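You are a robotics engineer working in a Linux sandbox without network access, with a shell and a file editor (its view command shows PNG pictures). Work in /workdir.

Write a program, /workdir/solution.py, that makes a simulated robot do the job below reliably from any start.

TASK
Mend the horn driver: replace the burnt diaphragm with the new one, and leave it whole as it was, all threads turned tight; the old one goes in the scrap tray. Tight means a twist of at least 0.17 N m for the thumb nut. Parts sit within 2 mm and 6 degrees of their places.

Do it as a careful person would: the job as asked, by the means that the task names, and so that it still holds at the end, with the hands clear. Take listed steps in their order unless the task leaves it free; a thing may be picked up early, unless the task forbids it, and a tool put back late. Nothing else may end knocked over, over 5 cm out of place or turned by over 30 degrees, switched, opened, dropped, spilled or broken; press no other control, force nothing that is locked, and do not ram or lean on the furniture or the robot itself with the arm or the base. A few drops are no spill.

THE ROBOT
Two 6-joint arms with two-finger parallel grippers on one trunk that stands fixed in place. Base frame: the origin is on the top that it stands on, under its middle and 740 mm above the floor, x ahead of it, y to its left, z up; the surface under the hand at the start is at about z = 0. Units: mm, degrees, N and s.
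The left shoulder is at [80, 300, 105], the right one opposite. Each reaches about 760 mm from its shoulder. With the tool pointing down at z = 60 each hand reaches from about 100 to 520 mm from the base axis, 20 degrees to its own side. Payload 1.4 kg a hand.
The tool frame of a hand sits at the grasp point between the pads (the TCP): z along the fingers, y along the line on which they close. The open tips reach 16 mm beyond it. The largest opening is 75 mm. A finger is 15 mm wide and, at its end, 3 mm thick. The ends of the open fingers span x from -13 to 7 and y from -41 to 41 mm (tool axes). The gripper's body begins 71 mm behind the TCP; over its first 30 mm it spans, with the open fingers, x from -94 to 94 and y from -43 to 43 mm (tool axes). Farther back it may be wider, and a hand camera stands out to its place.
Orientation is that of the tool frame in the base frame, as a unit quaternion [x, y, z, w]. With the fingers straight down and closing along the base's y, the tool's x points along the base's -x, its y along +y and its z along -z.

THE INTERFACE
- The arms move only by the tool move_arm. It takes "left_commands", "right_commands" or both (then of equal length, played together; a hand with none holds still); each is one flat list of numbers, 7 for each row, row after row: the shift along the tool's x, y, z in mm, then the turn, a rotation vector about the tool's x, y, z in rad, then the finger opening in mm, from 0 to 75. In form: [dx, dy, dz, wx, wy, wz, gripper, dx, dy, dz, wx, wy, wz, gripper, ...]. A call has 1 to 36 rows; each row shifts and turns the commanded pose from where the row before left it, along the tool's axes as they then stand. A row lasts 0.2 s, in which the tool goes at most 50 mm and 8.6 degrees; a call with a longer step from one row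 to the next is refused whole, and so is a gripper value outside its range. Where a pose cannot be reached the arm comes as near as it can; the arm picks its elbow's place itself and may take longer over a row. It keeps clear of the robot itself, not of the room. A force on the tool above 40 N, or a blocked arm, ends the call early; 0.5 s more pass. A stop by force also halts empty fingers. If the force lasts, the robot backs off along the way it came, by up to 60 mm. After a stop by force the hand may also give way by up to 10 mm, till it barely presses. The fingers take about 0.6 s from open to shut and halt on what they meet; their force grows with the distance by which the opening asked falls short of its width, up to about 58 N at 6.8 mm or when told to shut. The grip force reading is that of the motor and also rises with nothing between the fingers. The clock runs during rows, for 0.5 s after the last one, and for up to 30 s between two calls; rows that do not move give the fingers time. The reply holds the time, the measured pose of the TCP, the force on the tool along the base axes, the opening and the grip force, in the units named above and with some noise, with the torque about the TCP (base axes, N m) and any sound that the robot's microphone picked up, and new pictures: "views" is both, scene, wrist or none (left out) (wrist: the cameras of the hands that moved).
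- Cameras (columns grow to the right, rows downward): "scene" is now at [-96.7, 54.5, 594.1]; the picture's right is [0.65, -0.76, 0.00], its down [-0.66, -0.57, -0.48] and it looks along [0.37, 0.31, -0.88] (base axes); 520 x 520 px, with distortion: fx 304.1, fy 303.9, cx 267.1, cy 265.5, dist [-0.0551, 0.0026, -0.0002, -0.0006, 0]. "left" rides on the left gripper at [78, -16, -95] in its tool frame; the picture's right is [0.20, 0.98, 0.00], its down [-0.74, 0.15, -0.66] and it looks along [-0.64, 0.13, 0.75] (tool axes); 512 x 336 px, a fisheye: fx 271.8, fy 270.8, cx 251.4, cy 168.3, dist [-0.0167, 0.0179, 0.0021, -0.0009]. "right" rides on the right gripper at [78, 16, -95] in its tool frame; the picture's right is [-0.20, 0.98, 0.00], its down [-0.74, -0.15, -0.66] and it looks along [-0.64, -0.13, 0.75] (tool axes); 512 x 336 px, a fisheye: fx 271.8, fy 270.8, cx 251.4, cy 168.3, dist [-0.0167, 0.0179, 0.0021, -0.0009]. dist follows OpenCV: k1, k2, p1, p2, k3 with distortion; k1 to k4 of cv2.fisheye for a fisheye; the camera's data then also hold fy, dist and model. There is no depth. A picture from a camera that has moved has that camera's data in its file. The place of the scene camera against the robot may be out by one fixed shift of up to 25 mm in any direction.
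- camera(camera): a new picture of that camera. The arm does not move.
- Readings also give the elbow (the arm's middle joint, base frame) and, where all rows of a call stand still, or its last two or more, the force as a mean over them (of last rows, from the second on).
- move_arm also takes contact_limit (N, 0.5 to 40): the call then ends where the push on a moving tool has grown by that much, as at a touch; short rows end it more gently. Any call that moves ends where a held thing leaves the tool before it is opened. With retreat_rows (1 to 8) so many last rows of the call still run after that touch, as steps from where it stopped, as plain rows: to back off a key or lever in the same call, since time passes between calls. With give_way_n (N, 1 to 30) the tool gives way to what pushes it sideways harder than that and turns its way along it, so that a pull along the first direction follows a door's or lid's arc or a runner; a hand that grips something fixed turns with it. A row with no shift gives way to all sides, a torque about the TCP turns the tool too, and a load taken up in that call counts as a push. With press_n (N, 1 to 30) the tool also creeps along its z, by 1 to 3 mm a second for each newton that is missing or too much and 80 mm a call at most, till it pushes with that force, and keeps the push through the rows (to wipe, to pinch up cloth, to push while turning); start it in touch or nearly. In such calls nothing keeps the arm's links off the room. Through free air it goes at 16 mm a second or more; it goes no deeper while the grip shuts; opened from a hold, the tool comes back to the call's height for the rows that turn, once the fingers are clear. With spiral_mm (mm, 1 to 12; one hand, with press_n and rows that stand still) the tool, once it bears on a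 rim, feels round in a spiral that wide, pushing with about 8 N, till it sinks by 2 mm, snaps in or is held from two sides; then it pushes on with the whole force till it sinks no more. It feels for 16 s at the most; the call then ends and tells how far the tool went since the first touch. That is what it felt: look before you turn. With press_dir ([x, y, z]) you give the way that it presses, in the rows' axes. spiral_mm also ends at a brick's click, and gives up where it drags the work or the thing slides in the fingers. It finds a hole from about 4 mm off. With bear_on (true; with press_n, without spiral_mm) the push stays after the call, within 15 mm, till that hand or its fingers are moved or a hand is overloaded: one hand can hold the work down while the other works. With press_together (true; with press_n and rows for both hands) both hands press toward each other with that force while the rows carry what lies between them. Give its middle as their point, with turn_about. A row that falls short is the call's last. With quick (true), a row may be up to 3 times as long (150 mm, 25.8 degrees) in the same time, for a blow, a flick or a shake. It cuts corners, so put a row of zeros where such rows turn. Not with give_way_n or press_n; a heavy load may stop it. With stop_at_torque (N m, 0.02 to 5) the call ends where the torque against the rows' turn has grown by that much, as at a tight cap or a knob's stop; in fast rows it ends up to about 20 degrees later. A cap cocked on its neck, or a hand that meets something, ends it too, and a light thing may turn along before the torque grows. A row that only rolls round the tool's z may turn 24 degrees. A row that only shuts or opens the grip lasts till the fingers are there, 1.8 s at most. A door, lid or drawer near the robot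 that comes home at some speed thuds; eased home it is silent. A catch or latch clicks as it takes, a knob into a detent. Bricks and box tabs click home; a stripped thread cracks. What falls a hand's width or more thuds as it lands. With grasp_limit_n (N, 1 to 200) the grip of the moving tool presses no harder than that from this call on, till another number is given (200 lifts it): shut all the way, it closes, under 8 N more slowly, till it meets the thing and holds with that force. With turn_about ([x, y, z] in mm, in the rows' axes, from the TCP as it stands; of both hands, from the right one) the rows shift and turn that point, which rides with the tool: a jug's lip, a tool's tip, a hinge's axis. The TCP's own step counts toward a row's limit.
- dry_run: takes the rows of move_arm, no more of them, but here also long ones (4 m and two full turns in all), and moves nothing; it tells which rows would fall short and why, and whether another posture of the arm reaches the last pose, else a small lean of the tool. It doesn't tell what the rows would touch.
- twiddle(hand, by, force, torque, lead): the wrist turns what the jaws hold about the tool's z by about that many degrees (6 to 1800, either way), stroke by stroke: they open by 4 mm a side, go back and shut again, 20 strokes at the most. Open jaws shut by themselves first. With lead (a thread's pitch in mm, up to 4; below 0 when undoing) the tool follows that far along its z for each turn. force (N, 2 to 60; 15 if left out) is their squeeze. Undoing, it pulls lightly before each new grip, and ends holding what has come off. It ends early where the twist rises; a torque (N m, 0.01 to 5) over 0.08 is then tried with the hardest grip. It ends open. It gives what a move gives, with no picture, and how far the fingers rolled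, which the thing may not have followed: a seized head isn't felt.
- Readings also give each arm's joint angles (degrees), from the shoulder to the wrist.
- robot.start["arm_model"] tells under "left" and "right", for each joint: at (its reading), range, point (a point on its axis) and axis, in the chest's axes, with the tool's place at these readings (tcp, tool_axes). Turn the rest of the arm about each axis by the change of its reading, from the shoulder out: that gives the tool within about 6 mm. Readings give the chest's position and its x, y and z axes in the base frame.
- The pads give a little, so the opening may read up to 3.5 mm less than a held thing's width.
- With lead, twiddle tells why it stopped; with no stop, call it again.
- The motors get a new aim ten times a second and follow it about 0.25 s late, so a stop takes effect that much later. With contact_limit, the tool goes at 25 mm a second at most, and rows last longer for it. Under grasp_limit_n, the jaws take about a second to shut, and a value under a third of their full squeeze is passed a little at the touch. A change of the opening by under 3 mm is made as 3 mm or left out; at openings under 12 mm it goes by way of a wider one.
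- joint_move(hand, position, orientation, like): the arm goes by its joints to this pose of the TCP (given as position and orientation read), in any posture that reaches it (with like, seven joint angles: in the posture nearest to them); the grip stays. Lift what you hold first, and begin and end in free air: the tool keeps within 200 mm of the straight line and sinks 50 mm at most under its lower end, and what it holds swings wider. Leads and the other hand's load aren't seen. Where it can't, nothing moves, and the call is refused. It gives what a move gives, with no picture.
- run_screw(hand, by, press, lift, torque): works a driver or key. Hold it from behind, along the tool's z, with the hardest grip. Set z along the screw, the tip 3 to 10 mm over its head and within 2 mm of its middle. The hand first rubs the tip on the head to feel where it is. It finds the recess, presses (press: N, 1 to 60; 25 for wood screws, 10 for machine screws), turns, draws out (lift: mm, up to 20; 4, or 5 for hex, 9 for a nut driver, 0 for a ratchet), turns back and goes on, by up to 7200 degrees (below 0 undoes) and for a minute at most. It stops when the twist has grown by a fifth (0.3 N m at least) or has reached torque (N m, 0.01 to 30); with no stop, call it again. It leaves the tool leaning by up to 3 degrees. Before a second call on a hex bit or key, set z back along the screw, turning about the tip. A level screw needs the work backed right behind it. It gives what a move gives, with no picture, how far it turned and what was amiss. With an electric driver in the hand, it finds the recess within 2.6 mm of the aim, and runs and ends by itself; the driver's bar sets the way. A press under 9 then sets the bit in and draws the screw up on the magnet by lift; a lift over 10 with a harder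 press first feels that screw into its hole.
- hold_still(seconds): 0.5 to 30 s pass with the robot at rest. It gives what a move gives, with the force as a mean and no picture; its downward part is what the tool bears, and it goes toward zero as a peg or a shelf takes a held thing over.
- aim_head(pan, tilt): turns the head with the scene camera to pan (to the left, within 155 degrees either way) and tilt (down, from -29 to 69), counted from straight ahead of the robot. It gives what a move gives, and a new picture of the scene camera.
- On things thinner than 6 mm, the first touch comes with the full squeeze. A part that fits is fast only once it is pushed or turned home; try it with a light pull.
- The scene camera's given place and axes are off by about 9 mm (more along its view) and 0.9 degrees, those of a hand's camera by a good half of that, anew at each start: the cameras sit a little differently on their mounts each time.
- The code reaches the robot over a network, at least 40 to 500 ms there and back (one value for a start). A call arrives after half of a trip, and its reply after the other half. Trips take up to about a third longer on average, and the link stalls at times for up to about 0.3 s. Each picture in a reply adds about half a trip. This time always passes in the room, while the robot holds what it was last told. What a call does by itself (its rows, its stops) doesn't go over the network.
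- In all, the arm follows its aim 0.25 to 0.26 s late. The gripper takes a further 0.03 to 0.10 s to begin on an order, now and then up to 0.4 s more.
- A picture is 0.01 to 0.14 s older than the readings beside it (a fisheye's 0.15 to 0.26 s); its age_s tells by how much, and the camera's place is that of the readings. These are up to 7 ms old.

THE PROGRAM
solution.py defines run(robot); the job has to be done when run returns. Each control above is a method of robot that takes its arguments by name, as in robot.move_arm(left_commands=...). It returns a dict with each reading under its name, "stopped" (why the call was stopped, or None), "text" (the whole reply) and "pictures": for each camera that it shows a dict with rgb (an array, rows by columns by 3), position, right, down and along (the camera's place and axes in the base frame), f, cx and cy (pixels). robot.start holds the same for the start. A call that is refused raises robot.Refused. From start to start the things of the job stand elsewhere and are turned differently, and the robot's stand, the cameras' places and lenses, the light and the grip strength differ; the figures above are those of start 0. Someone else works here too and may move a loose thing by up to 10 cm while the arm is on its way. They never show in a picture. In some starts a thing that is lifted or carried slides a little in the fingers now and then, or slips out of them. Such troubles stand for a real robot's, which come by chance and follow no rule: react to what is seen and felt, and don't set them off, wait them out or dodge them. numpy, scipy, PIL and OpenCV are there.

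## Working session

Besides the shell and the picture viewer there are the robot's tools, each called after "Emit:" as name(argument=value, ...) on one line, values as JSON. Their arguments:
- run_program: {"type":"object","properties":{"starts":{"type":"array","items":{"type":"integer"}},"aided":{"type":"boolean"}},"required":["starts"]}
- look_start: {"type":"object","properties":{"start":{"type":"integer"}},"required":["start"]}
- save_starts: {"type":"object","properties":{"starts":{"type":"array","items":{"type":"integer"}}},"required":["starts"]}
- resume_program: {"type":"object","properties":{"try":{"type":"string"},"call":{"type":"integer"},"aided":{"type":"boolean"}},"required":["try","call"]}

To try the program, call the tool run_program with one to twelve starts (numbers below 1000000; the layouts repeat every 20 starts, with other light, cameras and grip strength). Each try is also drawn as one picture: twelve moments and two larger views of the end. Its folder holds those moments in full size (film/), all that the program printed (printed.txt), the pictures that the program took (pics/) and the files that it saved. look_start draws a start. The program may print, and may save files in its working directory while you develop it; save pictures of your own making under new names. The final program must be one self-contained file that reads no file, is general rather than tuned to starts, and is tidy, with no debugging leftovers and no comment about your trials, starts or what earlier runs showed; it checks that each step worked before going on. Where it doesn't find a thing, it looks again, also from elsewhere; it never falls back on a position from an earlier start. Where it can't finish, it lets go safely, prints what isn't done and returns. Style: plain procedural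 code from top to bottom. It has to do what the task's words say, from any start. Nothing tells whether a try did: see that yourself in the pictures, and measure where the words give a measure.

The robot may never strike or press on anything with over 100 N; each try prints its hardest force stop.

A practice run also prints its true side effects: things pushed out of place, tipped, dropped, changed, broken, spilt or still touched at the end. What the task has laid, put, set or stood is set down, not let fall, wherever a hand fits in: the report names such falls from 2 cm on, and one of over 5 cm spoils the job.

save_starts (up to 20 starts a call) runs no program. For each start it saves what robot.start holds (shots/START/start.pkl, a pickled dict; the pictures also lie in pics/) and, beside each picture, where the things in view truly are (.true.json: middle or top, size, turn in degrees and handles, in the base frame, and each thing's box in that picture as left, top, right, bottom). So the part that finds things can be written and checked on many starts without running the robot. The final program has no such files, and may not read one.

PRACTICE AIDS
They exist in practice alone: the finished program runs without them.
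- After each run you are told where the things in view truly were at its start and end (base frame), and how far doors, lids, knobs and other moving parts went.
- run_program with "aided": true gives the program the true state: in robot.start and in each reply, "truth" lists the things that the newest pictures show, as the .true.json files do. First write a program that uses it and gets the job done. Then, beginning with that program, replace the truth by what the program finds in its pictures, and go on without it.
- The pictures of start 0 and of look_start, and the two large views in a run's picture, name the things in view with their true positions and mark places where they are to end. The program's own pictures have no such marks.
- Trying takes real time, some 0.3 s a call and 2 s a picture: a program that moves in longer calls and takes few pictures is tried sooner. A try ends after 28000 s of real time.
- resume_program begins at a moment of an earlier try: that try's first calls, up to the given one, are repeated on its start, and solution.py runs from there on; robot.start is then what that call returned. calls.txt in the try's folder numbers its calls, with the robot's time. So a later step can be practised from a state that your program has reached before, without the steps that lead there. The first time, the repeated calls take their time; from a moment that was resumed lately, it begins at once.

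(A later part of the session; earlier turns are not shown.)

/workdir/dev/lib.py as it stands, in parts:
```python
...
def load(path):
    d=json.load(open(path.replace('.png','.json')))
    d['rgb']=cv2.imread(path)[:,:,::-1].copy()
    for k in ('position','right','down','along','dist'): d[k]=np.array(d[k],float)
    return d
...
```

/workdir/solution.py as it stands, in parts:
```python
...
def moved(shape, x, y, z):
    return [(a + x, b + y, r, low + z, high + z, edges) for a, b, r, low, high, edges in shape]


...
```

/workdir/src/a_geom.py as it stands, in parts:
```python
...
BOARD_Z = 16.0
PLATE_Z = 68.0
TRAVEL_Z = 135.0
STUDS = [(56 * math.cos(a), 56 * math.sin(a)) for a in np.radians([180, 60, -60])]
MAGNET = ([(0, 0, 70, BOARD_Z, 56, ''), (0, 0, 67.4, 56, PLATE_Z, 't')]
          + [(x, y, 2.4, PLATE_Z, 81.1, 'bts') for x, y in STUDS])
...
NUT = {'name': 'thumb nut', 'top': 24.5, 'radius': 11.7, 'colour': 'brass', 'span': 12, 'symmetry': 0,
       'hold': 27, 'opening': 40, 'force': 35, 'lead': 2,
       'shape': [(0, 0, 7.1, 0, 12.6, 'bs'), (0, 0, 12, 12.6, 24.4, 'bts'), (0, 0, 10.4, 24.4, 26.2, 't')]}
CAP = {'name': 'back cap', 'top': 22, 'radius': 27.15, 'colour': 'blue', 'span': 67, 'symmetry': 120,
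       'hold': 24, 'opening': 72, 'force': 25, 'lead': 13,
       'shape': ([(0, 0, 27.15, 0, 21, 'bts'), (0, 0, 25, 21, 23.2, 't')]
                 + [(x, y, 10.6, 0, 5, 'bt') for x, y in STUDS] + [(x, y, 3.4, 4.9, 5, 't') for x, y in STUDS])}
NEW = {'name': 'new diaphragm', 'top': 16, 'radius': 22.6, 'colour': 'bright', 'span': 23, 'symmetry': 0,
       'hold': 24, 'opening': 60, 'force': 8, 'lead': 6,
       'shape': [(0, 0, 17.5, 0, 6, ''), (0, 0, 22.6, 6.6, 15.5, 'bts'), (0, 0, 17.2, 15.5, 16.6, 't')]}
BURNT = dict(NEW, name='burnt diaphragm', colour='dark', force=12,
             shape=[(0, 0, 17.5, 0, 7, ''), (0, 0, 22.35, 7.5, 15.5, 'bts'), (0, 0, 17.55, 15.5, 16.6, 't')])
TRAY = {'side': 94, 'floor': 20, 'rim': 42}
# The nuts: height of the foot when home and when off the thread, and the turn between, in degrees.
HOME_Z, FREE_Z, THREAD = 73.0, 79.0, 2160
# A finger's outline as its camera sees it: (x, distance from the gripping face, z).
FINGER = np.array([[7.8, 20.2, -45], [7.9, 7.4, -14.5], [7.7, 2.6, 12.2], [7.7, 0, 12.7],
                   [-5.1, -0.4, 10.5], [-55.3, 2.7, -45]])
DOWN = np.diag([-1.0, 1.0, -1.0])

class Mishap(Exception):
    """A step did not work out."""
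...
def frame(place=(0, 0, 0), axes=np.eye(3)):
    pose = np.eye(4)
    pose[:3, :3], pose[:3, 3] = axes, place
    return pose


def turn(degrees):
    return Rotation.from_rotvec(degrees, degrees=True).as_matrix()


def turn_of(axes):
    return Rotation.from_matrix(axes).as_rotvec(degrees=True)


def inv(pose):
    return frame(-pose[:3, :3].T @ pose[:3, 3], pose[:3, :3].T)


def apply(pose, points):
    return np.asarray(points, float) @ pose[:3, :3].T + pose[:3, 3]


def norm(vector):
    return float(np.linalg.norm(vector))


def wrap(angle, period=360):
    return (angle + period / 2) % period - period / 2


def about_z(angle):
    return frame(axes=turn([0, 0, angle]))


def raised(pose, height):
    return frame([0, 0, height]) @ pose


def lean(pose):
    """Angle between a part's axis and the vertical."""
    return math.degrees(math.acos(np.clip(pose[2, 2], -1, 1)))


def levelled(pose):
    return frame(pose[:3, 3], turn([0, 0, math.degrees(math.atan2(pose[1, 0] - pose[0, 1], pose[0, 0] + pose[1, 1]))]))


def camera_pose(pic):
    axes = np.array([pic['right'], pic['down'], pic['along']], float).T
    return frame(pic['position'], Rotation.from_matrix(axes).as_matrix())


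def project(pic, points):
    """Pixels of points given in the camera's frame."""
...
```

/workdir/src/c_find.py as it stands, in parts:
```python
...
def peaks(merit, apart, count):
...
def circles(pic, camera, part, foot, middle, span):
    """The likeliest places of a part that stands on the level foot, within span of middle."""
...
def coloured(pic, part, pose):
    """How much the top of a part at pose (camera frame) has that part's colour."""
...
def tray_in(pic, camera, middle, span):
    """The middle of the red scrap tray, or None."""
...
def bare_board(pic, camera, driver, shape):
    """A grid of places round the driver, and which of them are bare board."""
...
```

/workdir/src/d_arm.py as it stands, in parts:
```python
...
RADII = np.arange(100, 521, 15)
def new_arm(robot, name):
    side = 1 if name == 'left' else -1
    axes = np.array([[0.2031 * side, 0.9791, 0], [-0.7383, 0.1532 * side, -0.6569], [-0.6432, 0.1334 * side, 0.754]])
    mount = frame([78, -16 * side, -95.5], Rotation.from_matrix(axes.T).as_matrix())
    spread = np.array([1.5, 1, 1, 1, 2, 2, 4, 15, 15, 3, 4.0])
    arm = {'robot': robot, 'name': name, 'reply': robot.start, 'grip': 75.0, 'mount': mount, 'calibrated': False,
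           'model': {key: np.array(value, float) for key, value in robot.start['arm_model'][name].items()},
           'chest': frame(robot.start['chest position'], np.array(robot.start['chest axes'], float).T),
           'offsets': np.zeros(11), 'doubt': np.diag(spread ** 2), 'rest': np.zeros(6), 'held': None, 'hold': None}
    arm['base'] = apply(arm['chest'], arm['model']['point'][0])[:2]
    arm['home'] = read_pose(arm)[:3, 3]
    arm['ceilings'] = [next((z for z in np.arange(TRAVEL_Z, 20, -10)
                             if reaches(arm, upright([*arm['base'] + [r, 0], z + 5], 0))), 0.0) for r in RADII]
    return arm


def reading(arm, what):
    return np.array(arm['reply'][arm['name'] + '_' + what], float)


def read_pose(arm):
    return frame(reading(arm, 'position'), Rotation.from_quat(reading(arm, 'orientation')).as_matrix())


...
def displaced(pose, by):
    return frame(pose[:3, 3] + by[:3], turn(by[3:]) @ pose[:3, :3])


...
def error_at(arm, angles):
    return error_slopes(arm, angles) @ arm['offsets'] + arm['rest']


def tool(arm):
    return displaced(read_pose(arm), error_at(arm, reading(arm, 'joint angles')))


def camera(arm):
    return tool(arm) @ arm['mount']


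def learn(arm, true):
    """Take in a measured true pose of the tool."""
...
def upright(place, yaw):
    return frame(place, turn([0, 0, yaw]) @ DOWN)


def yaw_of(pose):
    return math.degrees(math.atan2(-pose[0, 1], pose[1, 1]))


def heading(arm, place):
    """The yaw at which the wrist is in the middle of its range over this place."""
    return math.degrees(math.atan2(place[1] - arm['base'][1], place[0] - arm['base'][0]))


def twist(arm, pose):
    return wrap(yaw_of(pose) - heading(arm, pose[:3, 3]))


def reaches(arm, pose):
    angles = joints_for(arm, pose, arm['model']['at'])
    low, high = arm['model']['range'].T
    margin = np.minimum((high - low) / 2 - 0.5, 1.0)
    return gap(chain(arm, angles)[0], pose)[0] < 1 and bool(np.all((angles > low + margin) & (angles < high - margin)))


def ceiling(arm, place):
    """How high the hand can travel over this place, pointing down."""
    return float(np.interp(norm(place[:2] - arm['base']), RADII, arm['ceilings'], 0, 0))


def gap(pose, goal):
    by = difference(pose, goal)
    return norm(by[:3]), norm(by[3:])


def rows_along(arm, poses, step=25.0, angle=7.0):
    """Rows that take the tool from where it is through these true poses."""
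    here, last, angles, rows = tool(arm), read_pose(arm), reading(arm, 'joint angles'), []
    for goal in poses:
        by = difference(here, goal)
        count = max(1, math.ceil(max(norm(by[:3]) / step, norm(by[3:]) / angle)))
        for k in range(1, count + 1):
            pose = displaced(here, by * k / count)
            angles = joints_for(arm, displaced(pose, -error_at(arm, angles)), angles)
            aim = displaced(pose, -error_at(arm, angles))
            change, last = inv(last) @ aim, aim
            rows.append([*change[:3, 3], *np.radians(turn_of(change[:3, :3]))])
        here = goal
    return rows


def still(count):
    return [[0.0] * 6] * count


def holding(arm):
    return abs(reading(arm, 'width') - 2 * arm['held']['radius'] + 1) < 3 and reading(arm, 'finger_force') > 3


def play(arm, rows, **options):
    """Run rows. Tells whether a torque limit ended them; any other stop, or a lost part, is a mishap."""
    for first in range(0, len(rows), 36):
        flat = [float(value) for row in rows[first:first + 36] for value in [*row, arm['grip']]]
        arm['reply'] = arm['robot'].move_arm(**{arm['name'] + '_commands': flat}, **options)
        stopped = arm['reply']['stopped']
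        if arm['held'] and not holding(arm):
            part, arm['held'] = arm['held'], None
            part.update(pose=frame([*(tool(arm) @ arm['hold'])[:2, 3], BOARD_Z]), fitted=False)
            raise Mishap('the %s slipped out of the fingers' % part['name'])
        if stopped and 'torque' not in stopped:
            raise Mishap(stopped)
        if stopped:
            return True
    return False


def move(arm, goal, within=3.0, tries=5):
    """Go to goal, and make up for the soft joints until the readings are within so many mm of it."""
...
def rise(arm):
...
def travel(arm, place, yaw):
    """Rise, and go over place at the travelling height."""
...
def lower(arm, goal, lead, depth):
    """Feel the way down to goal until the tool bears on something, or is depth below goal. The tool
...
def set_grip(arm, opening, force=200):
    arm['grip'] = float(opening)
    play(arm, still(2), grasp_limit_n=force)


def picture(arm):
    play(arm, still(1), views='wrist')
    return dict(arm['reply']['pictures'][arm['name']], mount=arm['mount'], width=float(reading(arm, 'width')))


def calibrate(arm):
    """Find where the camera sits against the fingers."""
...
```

View /workdir/pics/a.png

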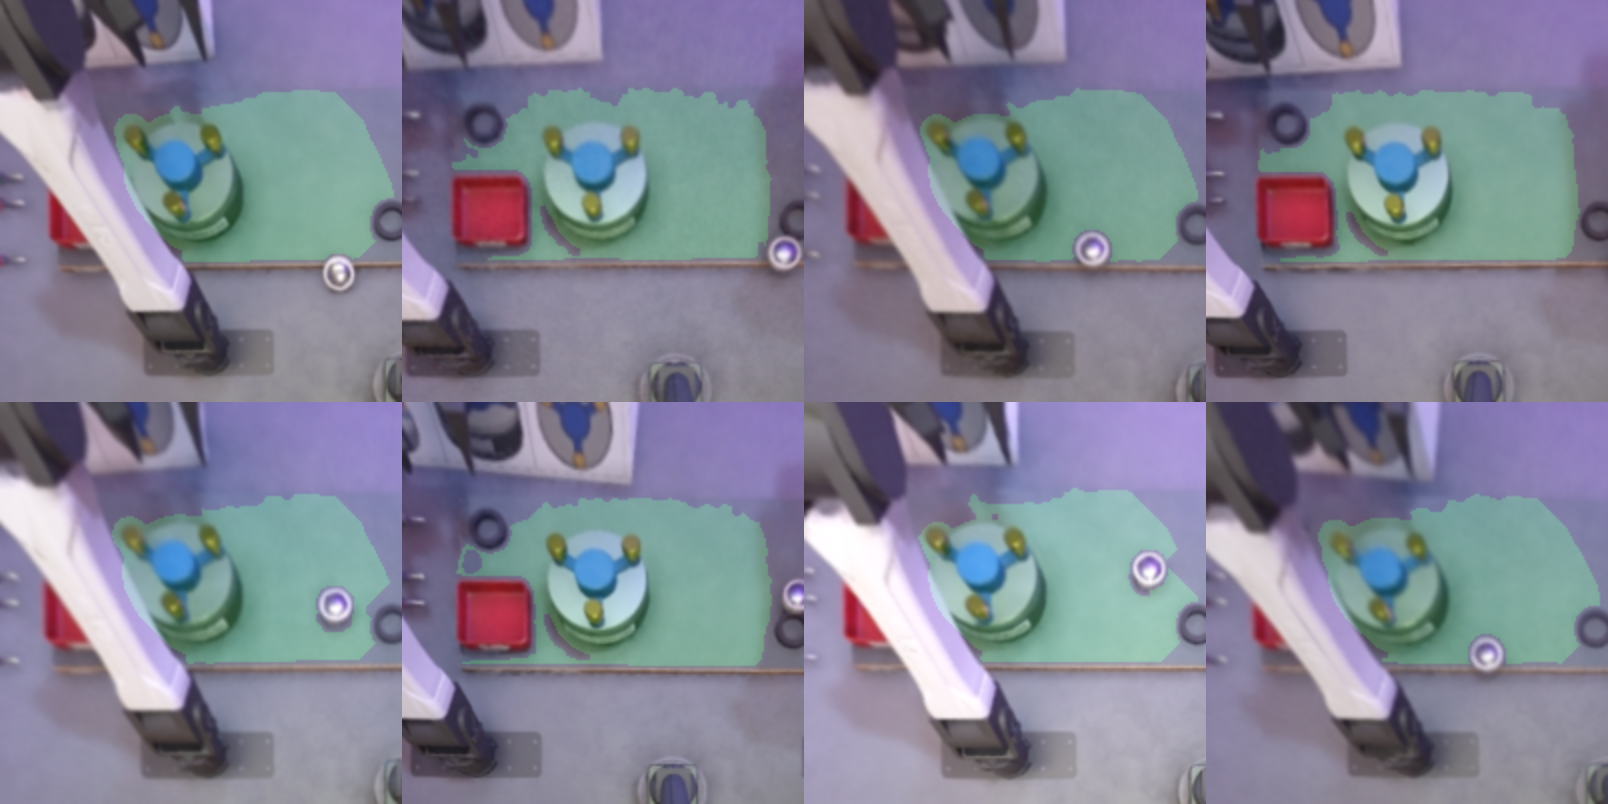

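```bash
cd /workdir; grep "quick" runs/008_start4/log.txt | sed 's/.* j /j /' | sort | uniq -c | sort -k4 | awk '{printf "%s %s; ",$3,$4}' | cut -c1-600; echo
python3 - <<'E'
s=open('src/d_arm.py').read()
s=s.replace('''def rows_along(arm, poses, step=25.0, angle=7.0):
    """Rows that take the tool from where it is through these true poses."""
    here, last, angles, rows = tool(arm), read_pose(arm), reading(arm, 'joint angles'), []
''','''def rows_along(arm, poses, step=25.0, angle=7.0, start=None):
    """Rows that take the tool from where it is, or from start, through these true poses."""
    here, angles, rows = tool(arm) if start is None else start, reading(arm, 'joint angles'), []
    last = displaced(here, -error_at(arm, angles))
''')
s=s.replace("""        stopped = arm['reply']['stopped']
""","""        stopped, arm['meant'] = arm['reply']['stopped'], None
""")
s=s.replace("'held': None, 'hold': None}","\n           'held': None, 'hold': None, 'meant': None}").replace("np.zeros(6), \n","np.zeros(6),\n")
open('src/d_arm.py','w').write(s)
E
cat > src/e_see.py <<'E'


# ---------------------------------------------------------------- knowing where things are
# A part is either fitted, and then sits at its seat in the driver's frame, or held, or lies at its pose.

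def new_job(robot):
    nuts = [dict(NUT, fitted=True, pose=None, seat=frame([x, y, HOME_Z])) for x, y in STUDS]
    cap = dict(CAP, fitted=True, pose=None, seat=frame([0, 0, PLATE_Z]))
    burnt = dict(BURNT, fitted=True, pose=None, seat=frame([0, 0, PLATE_Z - 6]))
    new = dict(NEW, fitted=False, pose=None, seat=burnt['seat'])
    return {'robot': robot, 'arms': [new_arm(robot, 'left'), new_arm(robot, 'right')], 'arm': None,
            'nuts': nuts, 'cap': cap, 'burnt': burnt, 'new': new, 'parts': nuts + [cap, burnt, new],
            'driver': None, 'driver seen': False, 'tray': None, 'scene shift': np.zeros(3), 'board': None}


def pose_of(job, part):
    return job['driver'] @ part['seat'] if part['fitted'] else part['pose']


def driver_shape(job, without=None):
    fitted = [part for part in job['parts'] if part['fitted'] and part is not without]
    return MAGNET + [drum for part in fitted for drum in moved(part['shape'], *part['seat'][:3, 3])]


def standing(job, without=None):
    """Shapes and poses of all that is known to stand about."""
    held = [arm['held'] for arm in job['arms']] + [without]
    things = [(part['shape'], part['pose']) for part in job['parts']
              if not part['fitted'] and part['pose'] is not None and not any(part is other for other in held)]
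    if job['tray'] is not None:
        things.append(([(0, 0, 0.6 * TRAY['side'], 0, TRAY['rim'], '')], frame([*job['tray'][:2], 0])))
    return things + [(driver_shape(job, without), job['driver'])]


def scene_views(job):
    """Pictures of the scene camera and its poses: as the head stands, then turned to either side."""
    robot = job['robot']
    for pan in (None, 30, -10, 65, -50):
        reply = robot.camera(camera='scene') if pan is None else robot.aim_head(pan=pan, tilt=58)
        pic = dict(reply['pictures']['scene'])
        yield pic, frame(job['scene shift']) @ camera_pose(pic)


def go_home(arm):
    if norm(tool(arm)[:2, 3] - arm['home'][:2]) > 30:
        travel(arm, arm['home'], heading(arm, arm['home']))


def go_over(job, arm, place, yaw=None):
    """Send the other hand out of the way and this one over place."""
    for other in job['arms']:
        if other is not arm:
            go_home(other)
    travel(arm, place, heading(arm, place) if yaw is None else yaw)
    if not arm['calibrated'] and not arm['held']:
        calibrate(arm)


def see_held(arm, pic):
    """Measure whether the held part has slid in the fingers; gives what it covers in the picture."""
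    part = arm['held']
    if not part:
        return []
    guess, pivot = inv(arm['mount']) @ arm['hold'], (0, 0, part['top'])
    pose, share = fit(pic, part['shape'], guess, [0.8, 0.8, 1.5, 2, 2, 2], 8, pivot=pivot)
    if share < 0.6:
        wide = fit(pic, part['shape'], guess, [4, 4, 6, 10, 10, 10], 30, pivot=pivot)
        pose, share = wide if wide[1] > share + 0.1 else (pose, share)
    shift = norm(project(pic, apply(pose, pivot)) - project(pic, apply(guess, pivot)))
    if share > 0.45 and (shift > 1 or gap(pose, guess)[1] > (0.5 if part['symmetry'] else 2)):
        arm['hold'] = arm['mount'] @ pose
    return [(part['shape'], pose)]


def see_driver(job, without=None):
    """Take a picture and learn from it where the hand is against the driver."""
    arm = job['arm']
    pic = picture(arm)
    covers = see_held(arm, pic)
    if without:
        covers.append((without['shape'], inv(camera(arm)) @ pose_of(job, without)))
    guess = inv(camera(arm)) @ job['driver']
    pose, share = fit(pic, driver_shape(job, without), guess, [4, 4, 3, 1.5, 1.5, 2], 14, covers, (0, 0, 80), 8)
    distance, angle = gap(pose @ frame([0, 0, 80]), guess @ frame([0, 0, 80]))
    if share < 0.55 or distance > 12 or angle > 8:
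        job['driver seen'] = False
        raise Mishap('the driver is not where it was')
    learn(arm, job['driver'] @ inv(pose) @ inv(arm['mount']))
    return pic


def driver_in(job, pic, view, middle, span, near):
    """The driver's pose in a picture, or None."""
    mark, foot = (CAP, PLATE_Z) if job['cap']['fitted'] else ({'top': PLATE_Z, 'radius': 67.4, 'colour': 'bright'}, 0)
    axes = np.eye(3) if job['driver'] is None else job['driver'][:3, :3]
    slack = [8, 8, 8, 3, 3, 3] if near else [4, 4, 15, 1, 1, 3]
    for place in circles(pic, view, mark, foot, middle, span):
        guess = inv(view) @ frame([*place[:2], 0], axes)
        pose, share = fit(pic, driver_shape(job), guess, slack, 10 * near, see_held(job['arm'], pic) if near else [],
                          (0, 0, 80), 60)
        if share > 0.6:
            return view @ pose
    return None


def grounded(pose):
    return frame([*apply(pose, [0, 0, 80])[:2], 0], levelled(pose)[:3, :3])


def find_driver(job):
    """Find the driver from the head, then closely with the hand that is nearer to it."""
    first = job['board'] is None
    for pic, view in scene_views(job):
        rough = driver_in(job, pic, view, WORK_AREA, 450, False)
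        if rough is None:
            for arm in job['arms']:
                go_home(arm)
            continue
        rough = job['driver'] = grounded(rough)
        arm = job['arm'] = job['arm'] or min(job['arms'], key=lambda arm: norm(rough[:2, 3] - arm['base']))
        go_over(job, arm, rough[:3, 3])
        close = driver_in(job, picture(arm), camera(arm), rough[:3, 3], 100, True)
        if close is None:
            continue
        job['driver'] = frame(grounded(close)[:3, 3], (rough if first else grounded(close))[:3, :3])
        learn(arm, job['driver'] @ inv(close) @ tool(arm))
        if first:
            job['scene shift'] = job['driver'][:3, 3] - rough[:3, 3]
            view = frame(job['scene shift']) @ view
            job['board'] = bare_board(pic, view, job['driver'], driver_shape(job))
        job['driver seen'] = True
        return
    raise Mishap('the driver was not found')


def postures(part, place):
    """Guesses of how a part may lie at place, with their slack."""
    yield frame(place), [5, 5, 4, 3, 3, 3]
    if part['colour'] == 'bright':
        for way in np.radians(np.arange(0, 360, 60)):
            axes = turn([30 * math.cos(way), 30 * math.sin(way), 0])
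            yield frame(place + [0, 0, part['top'] - 4] - axes[:, 2] * part['top'], axes), [8, 8, 8, 12, 12, 3]


def part_in(job, arm, part, middle, span):
    """The pose of a loose part within span of middle, from a new picture of this hand, or None."""
    pic, best = picture(arm), (0.55, None)
    view = camera(arm)
    covers = [(shape, inv(view) @ pose) for shape, pose in standing(job, part) if shape[0][5] or len(shape) > 1]
    others = [pose_of(job, other) for other in job['parts'] if other is not part and other['name'] == part['name']]
    for foot in (BOARD_Z, 0.0, PLATE_Z):
        for place in circles(pic, view, part, foot, middle, span):
            for guess, slack in postures(part, place):
                pose, share = fit(pic, part['shape'], inv(view) @ guess, slack, 6, covers, (0, 0, part['top']),
                                  part['symmetry'] / 2)
                taken = any(other is not None and gap(other, view @ pose)[0] < 18 for other in others)
                if share > best[0] and not taken and coloured(pic, part, pose) > 0.25:
                    best = share, view @ pose
                if best[0] > 0.72:
                    return best[1]
    return best[1]


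def places_to_look(job, part):
    last = None if part['pose'] is None else part['pose'][:3, 3]
    if last is not None:
        yield last
    for pic, view in scene_views(job):
        yield from circles(pic, view, part, BOARD_Z, WORK_AREA if last is None else last, 400 if last is None else 200)[:2]
    middle = job['driver'][:3, 3] if last is None else last
    for radius, count in ((100, 6), (220, 10)):
        for way in np.linspace(0, 2 * np.pi, count, endpoint=False):
            yield middle + [radius * math.cos(way), radius * math.sin(way), 0]


def arm_for(job, place, spare=0):
    """The working arm if it reaches place, else the other, else None."""
    arms = sorted(job['arms'], key=lambda arm: arm is not job['arm'])
    return next((arm for arm in arms if ceiling(arm, place) >= 75 + spare), None)


def locate(job, part):
    """Find a loose part; gives the arm whose hand is then over it."""
    tried = []
    for place in places_to_look(job, part):
        for _ in range(3):
            arm = arm_for(job, place)
            if not arm or any(arm is other and norm(place[:2] - there[:2]) < 25 for other, there in tried):
                break
            tried.append((arm, place))
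            go_over(job, arm, place)
            pose = part_in(job, arm, part, place, 120)
            if pose is None:
                break
            part['pose'] = pose
            if norm(pose[:2, 3] - place[:2]) < 40 and arm_for(job, pose[:3, 3], -25):
                return arm
            place = pose[:3, 3]
    raise Mishap('the %s was not found' % part['name'])


def see_part(job, arm, part):
    """Take a picture and correct the pose of a loose part under the hand."""
    pic = picture(arm)
    view = camera(arm)
    pose, share = fit(pic, part['shape'], inv(view) @ part['pose'], [5, 5, 2, 3, 3, 2], 16, (), (0, 0, part['top']),
                      4 * bool(part['symmetry']))
    if share < 0.5:
        raise Mishap('the %s is not where it was' % part['name'])
    part['pose'] = view @ pose


def see_seated(job, part, slack):
    """How a fitted part sits against its seat."""
    pic = see_driver(job, part)
    view = inv(camera(job['arm']))
    guess = view @ pose_of(job, part)
    pose, share = fit(pic, part['shape'], guess, slack, 8, [(driver_shape(job, part)[len(MAGNET):], view @ job['driver'])]
                      if part['name'] == NUT['name'] else (), (0, 0, part['top']))
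    if share < 0.45:
        part.update(pose=pose_of(job, part), fitted=False)
        raise Mishap('the %s is not on its seat' % part['name'])
    return inv(guess) @ pose


def find_tray(job):
    for pic, view in scene_views(job):
        job['tray'] = tray_in(pic, view, WORK_AREA, 550)
        if job['tray'] is not None:
            return
        place = job['driver'][:3, 3] + [0, -math.copysign(130, job['arm']['base'][1]), 0]
        if ceiling(job['arm'], place) > 100:
            go_over(job, job['arm'], place)
    raise Mishap('the scrap tray was not found')
E
cat > src/f_handle.py <<'E'


# ---------------------------------------------------------------- picking up and putting down

def hand_points(opening):
    """Points on the fingers and on the gripper's body, in the tool's frame."""
    fingers = [(x, side * (opening / 2 + y), z)
               for z, back, thick in ((15, -7, 3), (0, -18, 5), (-15, -30, 8), (-30, -43, 13), (-45, -56, 20))
               for x in np.linspace(back, 8, 4) for y in (0, thick) for side in (1, -1)]
    return np.array(fingers + [(x, y, -71) for x in np.linspace(-94, 94, 9) for y in (-43, 0, 43)])


def clearance(things, points):
    """How near these points come to any of the things."""
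    nearest = 99.0
    for shape, pose in things:
        local = apply(inv(pose), points)
        for x, y, r, _, high, _ in shape:
            nearest = min(nearest, np.maximum(np.hypot(local[:, 0] - x, local[:, 1] - y) - r, local[:, 2] - high).min())
    return nearest


def best_turn(job, arm, part, pose, hold, angles):
    """The part's pose, turned about its axis so that the hand that holds it there is freest."""
    things, points = standing(job, part), hand_points(part['opening'])

    def cost(turned):
        hand = turned @ inv(hold)
        there = apply(hand, points)
        slant = abs(hand[2, 1]) * 200 + max(0, 4 - there[:, 2].min()) * 20
        return 8 * max(0, 12 - clearance(things, there)) + 0.3 * abs(twist(arm, hand)) + slant

    for turned in sorted((pose @ about_z(angle) for angle in angles), key=cost):
        if reaches(arm, turned @ inv(hold)) and abs(twist(arm, turned @ inv(hold))) < 95:
            return turned
    raise Mishap('the hand cannot reach the %s' % part['name'])


def take_hold(arm, part, pose):
    set_grip(arm, 0, part['force'])
    hold = inv(tool(arm)) @ pose
    hold[1, 3] = 0
    arm.update(held=part, hold=hold)
    if not holding(arm):
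        arm['held'] = None
        raise Mishap('the fingers missed the %s' % part['name'])
    part.update(pose=pose, fitted=False)


def grasp(job, arm, part):
    """Take a part from its seat or from where it lies, and lift it."""
    def where():
        pose = pose_of(job, part)
        return pose if lean(pose) > 5 else levelled(pose)

    hold = inv(frame([0, 0, part['hold']], DOWN))
    grip = inv(where()) @ best_turn(job, arm, part, where(), hold, range(0, 360, 15)) @ inv(hold)
    arm['grip'] = part['opening']
    go_over(job, arm, (where() @ frame([0, 0, 30]) @ grip)[:3, 3], yaw_of(where() @ grip))
    for height, within in ((45, 6), (24, 3), (0, 1.5)):
        above = where() @ frame([0, 0, height]) @ grip
        if above[2, 3] < tool(arm)[2, 3]:
            move(arm, above, within)
        if part['fitted']:
            see_driver(job)
        else:
            see_part(job, arm, part)
    move(arm, where() @ grip, 1.5, 3)
    take_hold(arm, part, pose_of(job, part))
    see_held(arm, picture(arm))
    rise(arm)


def free_spot(job, part, near, arms):
    """A pose on the bare board, close to near, with room for the part and in reach of these arms."""
    grid, bare = job['board']
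    free = bare.copy()
    for shape, pose in standing(job, part):
        for x, y, r, _, _, _ in shape:
            free[np.linalg.norm(grid - apply(pose, [x, y, 0])[:2], axis=2) < r + 4] = 0
    room = 3 * cv2.distanceTransform(free, cv2.DIST_L2, 5)
    height = np.min([np.interp(np.linalg.norm(grid - arm['base'], axis=2), RADII, arm['ceilings'], 0, 0) for arm in arms], 0)
    cost = np.linalg.norm(grid - near[:2], axis=2) + (TRAVEL_Z - height) + 1e4 * ((height < 85) | (free == 0))
    options = []
    for angle in range(0, part['symmetry'] or 1, 30):
        spare = room - part['radius'] - 24
        for x, y, r, _, _, _ in part['shape']:
            u, v = np.round(apply(about_z(angle), [x, y, 0])[:2] / 3).astype(int)
            spare = np.minimum(spare, np.roll(room, (-v, -u), (0, 1)) - r - 12)
        (cell, merit), = peaks(8 * np.minimum(spare, 0) - cost, 1, 1)
        options.append((merit, angle, cell))
    merit, angle, cell = max(options)
    if merit < -1e4:
        raise Mishap('there is no room for the %s' % part['name'])
    return frame([*grid[cell], BOARD_Z]) @ about_z(angle)


def let_go(arm):
    part = arm['held']
    part['pose'] = levelled(tool(arm) @ arm['hold'])
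    play(arm, [[0, 0, -2.5, 0, 0, 0]])
    arm['held'] = None
    set_grip(arm, part['opening'] - 4)


def put_down(arm, pose):
    """Stand the held part at pose. Where it doesn't meet the ground at that height, lift it again."""
    move(arm, raised(pose, 14) @ inv(arm['hold']), 3)
    see_held(arm, picture(arm))
    move(arm, raised(pose, 8) @ inv(arm['hold']), 2.5, 3)
    level = 5 if arm['offsets'].any() else 9
    landed = abs(lower(arm, pose @ inv(arm['hold']), 2, level + 1)) < level
    if landed:
        let_go(arm)
    else:
        rise(arm)
    return landed


def set_aside(job, arm, arms=None):
    """Stand the held part on a free place of the board."""
    part = arm['held']
    for _ in range(4):
        spot = part.pop('spot', None)
        if spot is None:
            spot = free_spot(job, part, (tool(arm) if arms is None else job['driver'])[:3, 3], arms or [arm])
        spot = best_turn(job, arm, part, spot, arm['hold'], range(0, 360, part['symmetry'] or 15))
        goal = spot @ inv(arm['hold'])
        go_over(job, arm, goal[:3, 3], yaw_of(goal))
        if put_down(arm, spot):
            see_part(job, arm, part)
            rise(arm)
            return
        grid, bare = job['board']
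        bare[np.linalg.norm(grid - spot[:2, 3], axis=2) < 20] = 0
    raise Mishap('no place was found for the %s' % part['name'])


def within_reach(job, part):
    """Find a loose part; where only the other hand reaches it, that hand passes it on over the board."""
    for _ in range(3):
        arm = locate(job, part)
        if arm is job['arm']:
            return
        grasp(job, arm, part)
        set_aside(job, arm, job['arms'])
    raise Mishap('the %s stays out of reach' % part['name'])


def pick_up(job, part):
    arm = job['arm']
    if arm['held'] is part:
        return
    if not part['fitted']:
        within_reach(job, part)
    grasp(job, arm, part)


def lay_in_tray(job):
    arm = job['arm']
    for _ in range(5):
        if job['tray'] is None:
            find_tray(job)
        place = job['tray']
        go_over(job, arm, place)
        for height in (None, 75, 40):
            if height:
                spot = best_turn(job, arm, arm['held'], frame([*place[:2], TRAY['floor']]), arm['hold'], range(0, 360, 15))
                move(arm, raised(spot, min(height, ceiling(arm, place) - 45)) @ inv(arm['hold']), 3)
            pic = picture(arm)
            job['tray'] = tray_in(pic, camera(arm), place, 180)
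            if job['tray'] is None or norm(job['tray'] - place) > 30:
                break
            place = job['tray'] if height != 40 else place
        else:
            if put_down(arm, frame([*place[:2], TRAY['floor']], spot[:3, :3])):
                rise(arm)
                return
    raise Mishap('the burnt diaphragm could not be laid in the tray')


def bring_to_seat(job, part, lift, wrist, shift):
    """Bring the held part over its seat, lift above its home, and feel it down; gives how far it stays up."""
    arm = job['arm']
    place = (job['driver'] @ part['seat'])[:3, 3]
    angle = heading(arm, place) + wrist - yaw_of(job['driver'] @ part['seat'] @ inv(arm['hold']))
    angle -= wrap(angle, part['symmetry']) if part['symmetry'] else 0

    def goal():
        return frame([*shift, lift]) @ job['driver'] @ part['seat'] @ about_z(angle) @ inv(arm['hold'])

    go_over(job, arm, goal()[:3, 3], yaw_of(goal()))
    see_driver(job)
    for height, within in ((13, 3), (6, 1.5)):
        move(arm, raised(goal(), part['lead'] + height), within)
        see_driver(job)
    return lower(arm, goal(), part['lead'], 5)


def fit_part(job, part):
    """Put the diaphragm or the cap in its seat, and see that it sits there."""
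    pick_up(job, part)
    for shift in SHIFTS:
        if bring_to_seat(job, part, 0, 0, shift) < 3:
            break
    else:
        raise Mishap('the %s does not go into its seat' % part['name'])
    let_go(job['arm'])
    part['fitted'] = True
    move(job['arm'], raised(tool(job['arm']), 20), 6)
    off = see_seated(job, part, [2, 2, 2, 3, 3, 3])
    if norm(apply(off, [0, 0, part['top']]) - [0, 0, part['top']]) > 4 or lean(off) > 5:
        part.update(pose=pose_of(job, part) @ off, fitted=False)
        raise Mishap('the %s sits badly' % part['name'])
E
cat > src/g_nuts.py <<'E'


# ---------------------------------------------------------------- the thumb nuts
# The wrist turns them stroke by stroke, at a height where the finger tips clear the cap's hub.

TURN_Z = 105.5
SWING = 103.0


def arc(job, nut, start, end):
    """Poses of the tool round a nut, from one twist of the wrist to another."""
    place = [*(job['driver'] @ nut['seat'])[:2, 3], TURN_Z]
    twists = np.linspace(start, end, math.ceil(abs(end - start) / 23.5) + 1)
    return [upright(place, heading(job['arm'], place) + angle) for angle in twists]


def reach_round(job, nut, wrist):
    """Bring the open fingers down round a nut that is on its stud."""
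    arm = job['arm']
    goal = arc(job, nut, wrist, wrist)[0]
    arm['grip'] = 38
    go_over(job, arm, goal[:3, 3], yaw_of(goal))
    see_driver(job, nut)
    move(arm, raised(goal, 20), 2)
    measure_height(job, nut)
    move(arm, goal, 2)


def measure_height(job, nut):
    nut['seat'][2, 3] += see_seated(job, nut, [0.5, 0.5, 3, 0.5, 0.5, 0.1])[2, 3]
    nut['seat'][2, 3] = np.clip(nut['seat'][2, 3], HOME_Z, FREE_Z)


def swing_to(job, nut, wrist):
    """Open the fingers and turn them round the nut, without it."""
    arm = job['arm']
    arm['grip'] = 38
    for _ in range(3):
        poses = arc(job, nut, twist(arm, tool(arm)), wrist)
        if abs(twist(arm, tool(arm)) - wrist) < 8:
            move(arm, poses[-1], 2, 3)
            return
        rows = rows_along(arm, poses[1:], 50, 25, arm['meant'])
        if play(arm, still(1) + rows, quick=True, stop_at_torque=0.3):
            see_driver(job, nut)
            move(arm, arc(job, nut, twist(arm, tool(arm)), wrist)[0], 2, 3)
    raise Mishap('the fingers catch on something round the nut')


def stroke(job, nut, way, opening, limit):
    """Grip the nut and turn it, up (way 1) or down (-1). Tells whether the twist rose to the limit."""
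    arm = job['arm']
    poses = arc(job, nut, -way * SWING, way * SWING)
    arm['grip'] = opening
    stopped = play(arm, still(1) + rows_along(arm, poses[1:], 50, 25), quick=True, stop_at_torque=limit)
    if reading(arm, 'finger_force') < 5 or reading(arm, 'width') < 20.5:
        raise Mishap('the fingers missed the nut')
    arm['meant'] = None if stopped else poses[-1]
    nut['seat'][2, 3] += (twist(arm, tool(arm)) + way * SWING) / THREAD * (FREE_Z - HOME_Z)
    return stopped


def comes_off(arm):
    """Pull lightly on the gripped nut; where it holds, ease off again."""
    before = tool(arm)[2, 3]
    play(arm, [[0, 0, -8, 0, 0, 0]] * 2)
    if tool(arm)[2, 3] - before > 5:
        return True
    play(arm, [[0, 0, 6.5, 0, 0, 0]] * 2)
    return False


def unscrew(job, nut):
    arm = job['arm']
    reach_round(job, nut, -SWING)
    for count in range(24):
        swing_to(job, nut, -SWING)
        if count in (0, 2, 7) or count > 12:
            measure_height(job, nut)
            swing_to(job, nut, -SWING)
        near_home = nut['seat'][2, 3] < HOME_Z + 0.5
        last = nut['seat'][2, 3] > FREE_Z - 0.55
        stroke(job, nut, 1, 0 if near_home else 19 if last else 21, 0.7)
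        if last:
            hold = inv(tool(arm)) @ job['driver'] @ frame([*nut['seat'][:2, 3], FREE_Z])
            hold[1, 3] = 0
            if comes_off(arm):
                arm.update(held=nut, hold=hold)
                nut.update(fitted=False, pose=tool(arm) @ hold)
                nut['seat'][2, 3] = FREE_Z
                see_held(arm, picture(arm))
                rise(arm)
                return
    raise Mishap('a thumb nut does not come off')


def start_thread(job, nut):
    """Set the nut on its stud and turn it until a light pull shows that it has caught."""
    arm = job['arm']
    pick_up(job, nut)
    nut['seat'][2, 3] = FREE_Z
    for shift in SHIFTS:
        bring_to_seat(job, nut, 0, SWING, shift)
        axis = frame((tool(arm) @ arm['hold'])[:3, 3])
        poses = [axis @ about_z(-angle) @ inv(axis) @ tool(arm) for angle in np.linspace(0, 2 * SWING, 16)[1:]]
        play(arm, rows_along(arm, poses, 50, 25), quick=True, stop_at_torque=0.25)
        if not comes_off(arm):
            arm['held'], nut['fitted'] = None, True
            nut['seat'][2, 3] -= 0.5
            set_grip(arm, 38)
            return
    raise Mishap('a thumb nut does not catch its thread')


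def twist_felt(arm, count, idle=0.0):
    """Turn on in small steps until the twist is well over what counts as tight; gives the twists."""
    twists = []
    while len(twists) < count and (len(twists) < 2 or np.mean(twists[-2:]) < TIGHT + 0.1):
        play(arm, [[0, 0, 0, 0, 0, math.radians(4)]])
        twists.append(reading(arm, 'wrist_torque')[2] - idle)
    return twists


def tighten(job, nut):
    """Gives the twist that the nut bore, less the wrist's own friction."""
    arm = job['arm']
    swing_to(job, nut, 50)
    idle = np.mean(twist_felt(arm, 4)[1:])
    set_grip(arm, 0)
    twists = twist_felt(arm, 14, idle)
    set_grip(arm, 38)
    return float(np.mean(twists[-2:] if len(twists) < 14 else twists[-6:]))


def screw_on(job, nut):
    if nut['fitted']:
        reach_round(job, nut, SWING)
    else:
        start_thread(job, nut)
    for count in range(24):
        swing_to(job, nut, SWING)
        if count in (0, 5):
            measure_height(job, nut)
            swing_to(job, nut, SWING)
        if stroke(job, nut, -1, 20, 0.14) or nut['seat'][2, 3] < HOME_Z - 0.6:
            swing_to(job, nut, 50)
            measure_height(job, nut)
            if nut['seat'][2, 3] < HOME_Z + 1.3 and tighten(job, nut) > TIGHT + 0.04:
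                rise(job['arm'])
                return
    raise Mishap('a thumb nut does not get tight')
E
cat > src/main.py <<'E'


# ---------------------------------------------------------------- the job

def lay_out(job, part):
    """Have the new diaphragm within reach, and keep a place on the board for the cap."""
    within_reach(job, part)
    cap = job['cap']
    cap['pose'] = cap['spot'] = free_spot(job, cap, job['driver'][:3, 3], [job['arm']])


def take_off(job, part):
    if part['fitted'] and part['name'] == NUT['name']:
        unscrew(job, part)
    else:
        pick_up(job, part)
    set_aside(job, job['arm'])


def scrap(job, part):
    if job['tray'] is None:
        find_tray(job)
    pick_up(job, part)
    lay_in_tray(job)


def back_off(job):
    for arm in job['arms']:
        try:
            if not arm['held'] and arm['grip'] < 30:
                set_grip(arm, min(75, max(reading(arm, 'width') + 14, 38)))
            rise(arm)
            if arm['held'] and arm is not job['arm']:
                set_aside(job, arm, job['arms'])
        except Mishap:
            continue


def attempt(job, step, part):
    """Do a step; after a mishap back off, look again and go on from there."""
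    for _ in range(5):
        try:
            if not job['driver seen']:
                find_driver(job)
            step(job, part)
            return True
        except (Mishap, job['robot'].Refused) as mishap:
            print('Trying again:', mishap)
            back_off(job)
    return False


def finish(job):
    """Stand down whatever is still held and take the hands away."""
    for arm in job['arms']:
        try:
            if arm['held']:
                set_aside(job, arm)
            rise(arm)
            go_home(arm)
        except (Mishap, job['robot'].Refused) as mishap:
            print('The %s hand is not clear: %s' % (arm['name'], mishap))


def run(robot):
    job = new_job(robot)
    nuts = list(enumerate(job['nuts'], 1))
    steps = ([('find the driver and the new diaphragm', lay_out, job['new'])]
             + [('take off thumb nut %d' % number, take_off, nut) for number, nut in nuts]
             + [('take off the back cap', take_off, job['cap']),
                ('lay the burnt diaphragm in the scrap tray', scrap, job['burnt']),
                ('fit the new diaphragm', fit_part, job['new']),
                ('fit the back cap', fit_part, job['cap'])]
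             + [('screw on and tighten thumb nut %d' % number, screw_on, nut) for number, nut in nuts[::-1]])
    while steps and attempt(job, *steps[0][1:]):
        steps.pop(0)
    finish(job)
    print('Not done: ' + '; '.join(name for name, _, _ in steps) if steps else 'The horn driver is mended.')
E
python3 - <<'E'
s=open('src/a_geom.py').read()
s=s.replace("HOME_Z, FREE_Z, THREAD = 73.0, 79.0, 2160\n","HOME_Z, FREE_Z, THREAD = 73.0, 79.0, 2160\nTIGHT = 0.17\n# Where to aim next when a part does not go into its seat.\nSHIFTS = [(0, 0), (0, 0), (1.5, 0), (-1.5, 0), (0, 1.5), (0, -1.5)]\n")
s=s.replace("TRAVEL_Z = 135.0\n","TRAVEL_Z = 135.0\nWORK_AREA = np.array([300.0, 0, 0])\n")
open('src/a_geom.py','w').write(s)
s=open('src/e_see.py').read()
s=s.replace('''    if job['tray'] is not None:
        things.append''','''    things += [(part['shape'], part['spot']) for part in job['parts'] if 'spot' in part and part is not without]
    if job['tray'] is not None:
        things.append''')
open('src/e_see.py','w').write(s)
s=open('src/main.py').read()
s=s.replace("cap['pose'] = cap['spot'] =","cap['spot'] =")
open('src/main.py','w').write(s)
E
mv src/main.py src/z_main.py
cat > dev/dbg.py <<'E'

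# ======== DEBUG APPENDIX ========
import os as _os, pickle as _pickle, time as _time, traceback as _tb, copy as _copy, zlib as _zlib
_LOG=open('log.txt','w'); _N=[0]; _PICS={}; _SEEN=set(); _T0=_time.time(); _JOB=[None]; _STATES={}; _TRUE={}
def say(*a):
    _LOG.write('[%d] '%_N[0]+' '.join(str(np.round(x,2).tolist()) if isinstance(x,(np.ndarray,float,np.floating)) else str(x) for x in a)+'\n'); _LOG.flush()
class _Rob:
    def __init__(s,r): s._r=r; s.start=r.start; s.Refused=r.Refused; s.truth={}
    def __getattr__(s,n):
        if n.startswith('__'): raise AttributeError(n)
        f=getattr(s._r,n)
        def g(*a,**k):
            r=f(*a,**k)
            if n=='dry_run': return r
            _N[0]+=1
            h='right' if 'right_commands' in k or k.get('hand')=='right' else 'left'
            o={a:b for a,b in k.items() if 'commands' not in a}
            extra=[l for l in r['text'].split('\n') if l and not l.startswith(('left_','right_','chest','head','time_s','left joints','right joints'))]
            c=np.array(k.get(h+'_commands',[0]*7)).reshape(-1,7)
            say('  .',n[:4],h[0],len(c),np.round(c[:,:3].sum(0),1),int(np.degrees(c[:,5].sum())),'g%d'%c[-1,6],' '.join('%s=%s'%(a[:5],b) for a,b in o.items()),'t',r.get('time_s'),r.get(h+'_position'),'F',r.get(h+'_wrist_force'),'M',r.get(h+'_wrist_torque'),'w',r.get(h+'_width'),r.get(h+'_finger_force'),'j',(r.get(h+'_joint angles') or [0]*7)[4::2],r['stopped'] or '',' | '.join(extra)[:400])
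            if any(w in ' '.join(extra).lower() for w in ('sound','thud','crack','heard')) or (r['stopped'] and 'torque' not in r['stopped']): say('!!',r['stopped'],' | '.join(extra)[:300])
            for p in r.get('pictures',{}).values():
                p['call']=_N[0];_PICS.setdefault(_N[0],[p,[]])
            if r.get('truth'):
                s.truth=r['truth']
                now={'%s %d,%d,%d t%s y%d'%(t['name'][:8],*t['centre'],t.get('tilt'),t.get('yaw')) for t in r['truth'] if any(w in t['name'] for w in ('nut','cap','diaph','magnet')) or t['name']=='scrap tray'}
                if now-_SEEN: say('  truth',sorted(now-_SEEN))
                _SEEN.clear(); _SEEN.update(now)
            return r
        return g
_fit=fit
def fit(pic,shape,guess,slack,search=0,covers=(),pivot=(0,0,0),spin=0):
    pose,q=_fit(pic,shape,guess,slack,search,covers,pivot,spin)
    e=_PICS.setdefault(pic.get('call',0),[None,[]]);e[0]={k:v for k,v in pic.items() if k not in('tone','edges')};e[1].append((shape,guess,pose,q,list(covers),slack,search,pivot,spin))
    d=inv(guess)@pose
    say('  fit n=%d'%len(shape),'q',q,'d',np.round(apply(d,pivot)-pivot,1),np.round(turn_of(d[:3,:3]),1))
    return pose,q
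def _brief(x):
    if isinstance(x,dict): return x.get('name','') if 'name' in x else ''
    if isinstance(x,np.ndarray) and x.shape==(4,4): return '%s/%s'%(np.round(x[:3,3],1).tolist(),int(min(lean(x),180-lean(x))))
    if isinstance(x,(np.ndarray,float,np.floating)): return np.round(x,2).tolist()
    if isinstance(x,(list,tuple)): return [_brief(v) for v in x][:16]
    return getattr(x,'__name__',x)
def _trace(name,after=None):
    f=globals().get(name)
    if not f: return
    def g(*a,**k):
        if name=='attempt':
            job=a[0];_JOB[0]=job;r=job['robot'];job['robot']=None
            for arm in job['arms']: arm['robot']=None;arm['reply']={k:v for k,v in arm['reply'].items() if k!='pictures'}
            _STATES[_N[0]]=(_pickle.dumps(job),len(_STATES)+_SKIP[1]);job['robot']=r
            for arm in job['arms']: arm['robot']=r
            say('==== STEP',a[1].__name__,a[2]['name'])
        try: r=f(*a,**k)
        except Mishap as m: say('<'+name,'MISHAP',m); raise
        say('<'+name,*[b for b in map(_brief,a[1:3]) if b not in('',)],'->',_brief(r),*(after(*a) if after else []))
        return r
    globals()[name]=g
_SKIP=[0,0]
for _n in ('attempt','find_driver','locate','part_in','free_spot','put_down','bring_to_seat','tighten','twist_felt','comes_off','tray_in','see_seated','lower','stand_up','turn_over'): _trace(_n)
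_trace('calibrate',lambda arm:[arm['name'],arm['calibrated'],arm['mount'][:3,3]])
_trace('measure_height',lambda job,nut:[nut['seat'][2,3]])
_trace('take_hold',lambda arm,*a:[arm['hold'][:3,3],'tcp',tool(arm)[:3,3]])
_trace('let_go',lambda arm:[arm['hold'][:3,3],'tcp',tool(arm)[:3,3]])
_held=see_held
def see_held(arm,pic):
    h=arm['hold'];r=_held(arm,pic)
    if r and h is not arm['hold']: say('hold',_brief(arm['hold']))
    return r
_print=print
def print(*a): say('PRINT',*a);_print(*a)
_run=run
def run(robot):
    try:
        rob=_Rob(robot)
        if RESUME:
            global new_job,attempt
            blob,k=_pickle.load(open('/workdir/runs/%s/states.pkl'%RESUME[0],'rb'))[RESUME[1]];job=_pickle.loads(blob);job['robot']=rob;_N[0]=RESUME[1];_SKIP[:]=k,k
            for arm in job['arms']: arm['robot']=rob
            new_job=lambda r:job;_att=attempt
            def attempt(*a):
                if _SKIP[0]: _SKIP[0]-=1;return True
                return _att(*a)
            if 'experiment' in globals(): return experiment(job)
        _run(rob)
    except Exception: _print(_tb.format_exc()[-900:]); say(_tb.format_exc())
    finally:
        say('real time',_time.time()-_T0);_pickle.dump(_STATES,open('states.pkl','wb'))
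        for e in _PICS.values():
            e[0]={k:v for k,v in e[0].items() if k not in('tone','edges')}
        _pickle.dump(_PICS,open('fits.pkl','wb'))
E
cat > dev/build.sh <<'E'
#!/bin/bash
# usage: build.sh clean | build.sh [RUN CALL [experiment.py]]
cd /workdir
if [ "$1" = clean ]; then cat src/[a-z]_*.py > solution.py
else cat src/[a-z]_*.py $3 dev/dbg.py > solution.py
  if [ -n "$1" ]; then echo "RESUME=('$1',$2)" >> solution.py; else echo "RESUME=None" >> solution.py; fi
fi
python3 -m py_compile solution.py
E
cat > dev/log.sh <<'E'
#!/bin/bash
# usage: log.sh RUN [from to]  (high-level lines; with from/to all lines of those calls)
f=/workdir/runs/$1/log.txt
if [ -z "$2" ]; then grep -v "^\[[0-9]*\]   " $f | cut -c1-${W:-170}; else awk -F'[][]' -v a=$2 -v b=$3 '$2>=a && $2<=b' $f | sed 's/, /,/g' | cut -c1-${W:-190}; fi
E
chmod +x dev/log.sh; dev/build.sh; python3 -m pyflakes solution.py 2>&1 | head; df -h /workdir | tail -1; nproc
```

```text
[71.8, -100.1]; [72.1, -100.1]; [71.1, -100.2]; [72.0, -100.2]; [72.3, -100.2]; [72.8, -100.2]; [71.7, -100.3]; [72.0, -100.3]; [71.9, -100.4]; [72.6, -100.4]; [71.4, -100.5]; [71.7, -100.5]; [71.8, -100.6]; [71.9, -100.7]; [72.3, -100.7]; [72.3, -100.9]; [72.5, -101.2]; [72.1, -101.4]; [75.1, -94.8]; [76.7, -95.1]; [76.4, -95.3]; [76.2, -95.4]; [77.0, -95.4]; [76.9, -95.5]; [77.1, -95.5]; [76.5, -95.6]; [77.1, -95.8]; [77.4, -95.8]; [71.0, -99.5]; [71.0, -99.7]; [77.7, 84.8]; [72.9, 88.6]; [72.3, 89.0]; 

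python3.13: No module named pyflakes
/dev/vda        252G  1.7G   80G   2% /
2
```

```bash
cd /workdir; ls src; sed -i 's/^SWING = 103.0/SWING = 105.0/' src/g_nuts.py; dev/build.sh && wc -l solution.py; cat > dev/lint.py <<'E'
import ast,builtins,sys,glob
src=''.join(open(f).read() for f in sorted(glob.glob('/workdir/src/[a-z]_*.py')))
t=ast.parse(src);defined=set(dir(builtins));top={}
for n in t.body:
    if isinstance(n,(ast.FunctionDef,ast.ClassDef)): top[n.name]=n
    for m in ast.walk(n) if not isinstance(n,ast.FunctionDef) else []:
        if isinstance(m,ast.Name) and isinstance(m.ctx,ast.Store): top.setdefault(m.id,n)
        if isinstance(m,ast.alias): defined.add(m.asname or m.name)
defined|=set(top);used=set()
for n in t.body:
    loc={m.id for m in ast.walk(n) if isinstance(m,ast.Name) and isinstance(m.ctx,ast.Store)}|{m.arg for m in ast.walk(n) if isinstance(m,ast.arg)}|{m.name for m in ast.walk(n) if isinstance(m,(ast.FunctionDef,ast.ExceptHandler))}
    for m in ast.walk(n):
        if isinstance(m,ast.Name) and isinstance(m.ctx,ast.Load):
            used.add(m.id)
            if m.id not in defined|loc: print('undefined',m.id,m.lineno)
    if isinstance(n,ast.FunctionDef):
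        for k in (loc-{n.name})&{k for k,v in top.items() if isinstance(v,ast.FunctionDef)}:
            if any(isinstance(m,ast.Call) and getattr(m.func,'id','')==k for m in ast.walk(n)): print('shadowed+called',k,'in',n.name)
print('unused',[k for k in top if k not in used and k not in('run','a','x','y')],'long',[i for i,l in enumerate(src.split('\n'),1) if len(l)>125])
E
python3 dev/lint.py
```

```text
a_geom.py
b_fit.py
c_find.py
d_arm.py
e_see.py
f_handle.py
g_nuts.py
z_main.py
1454 solution.py
unused [] long []
```

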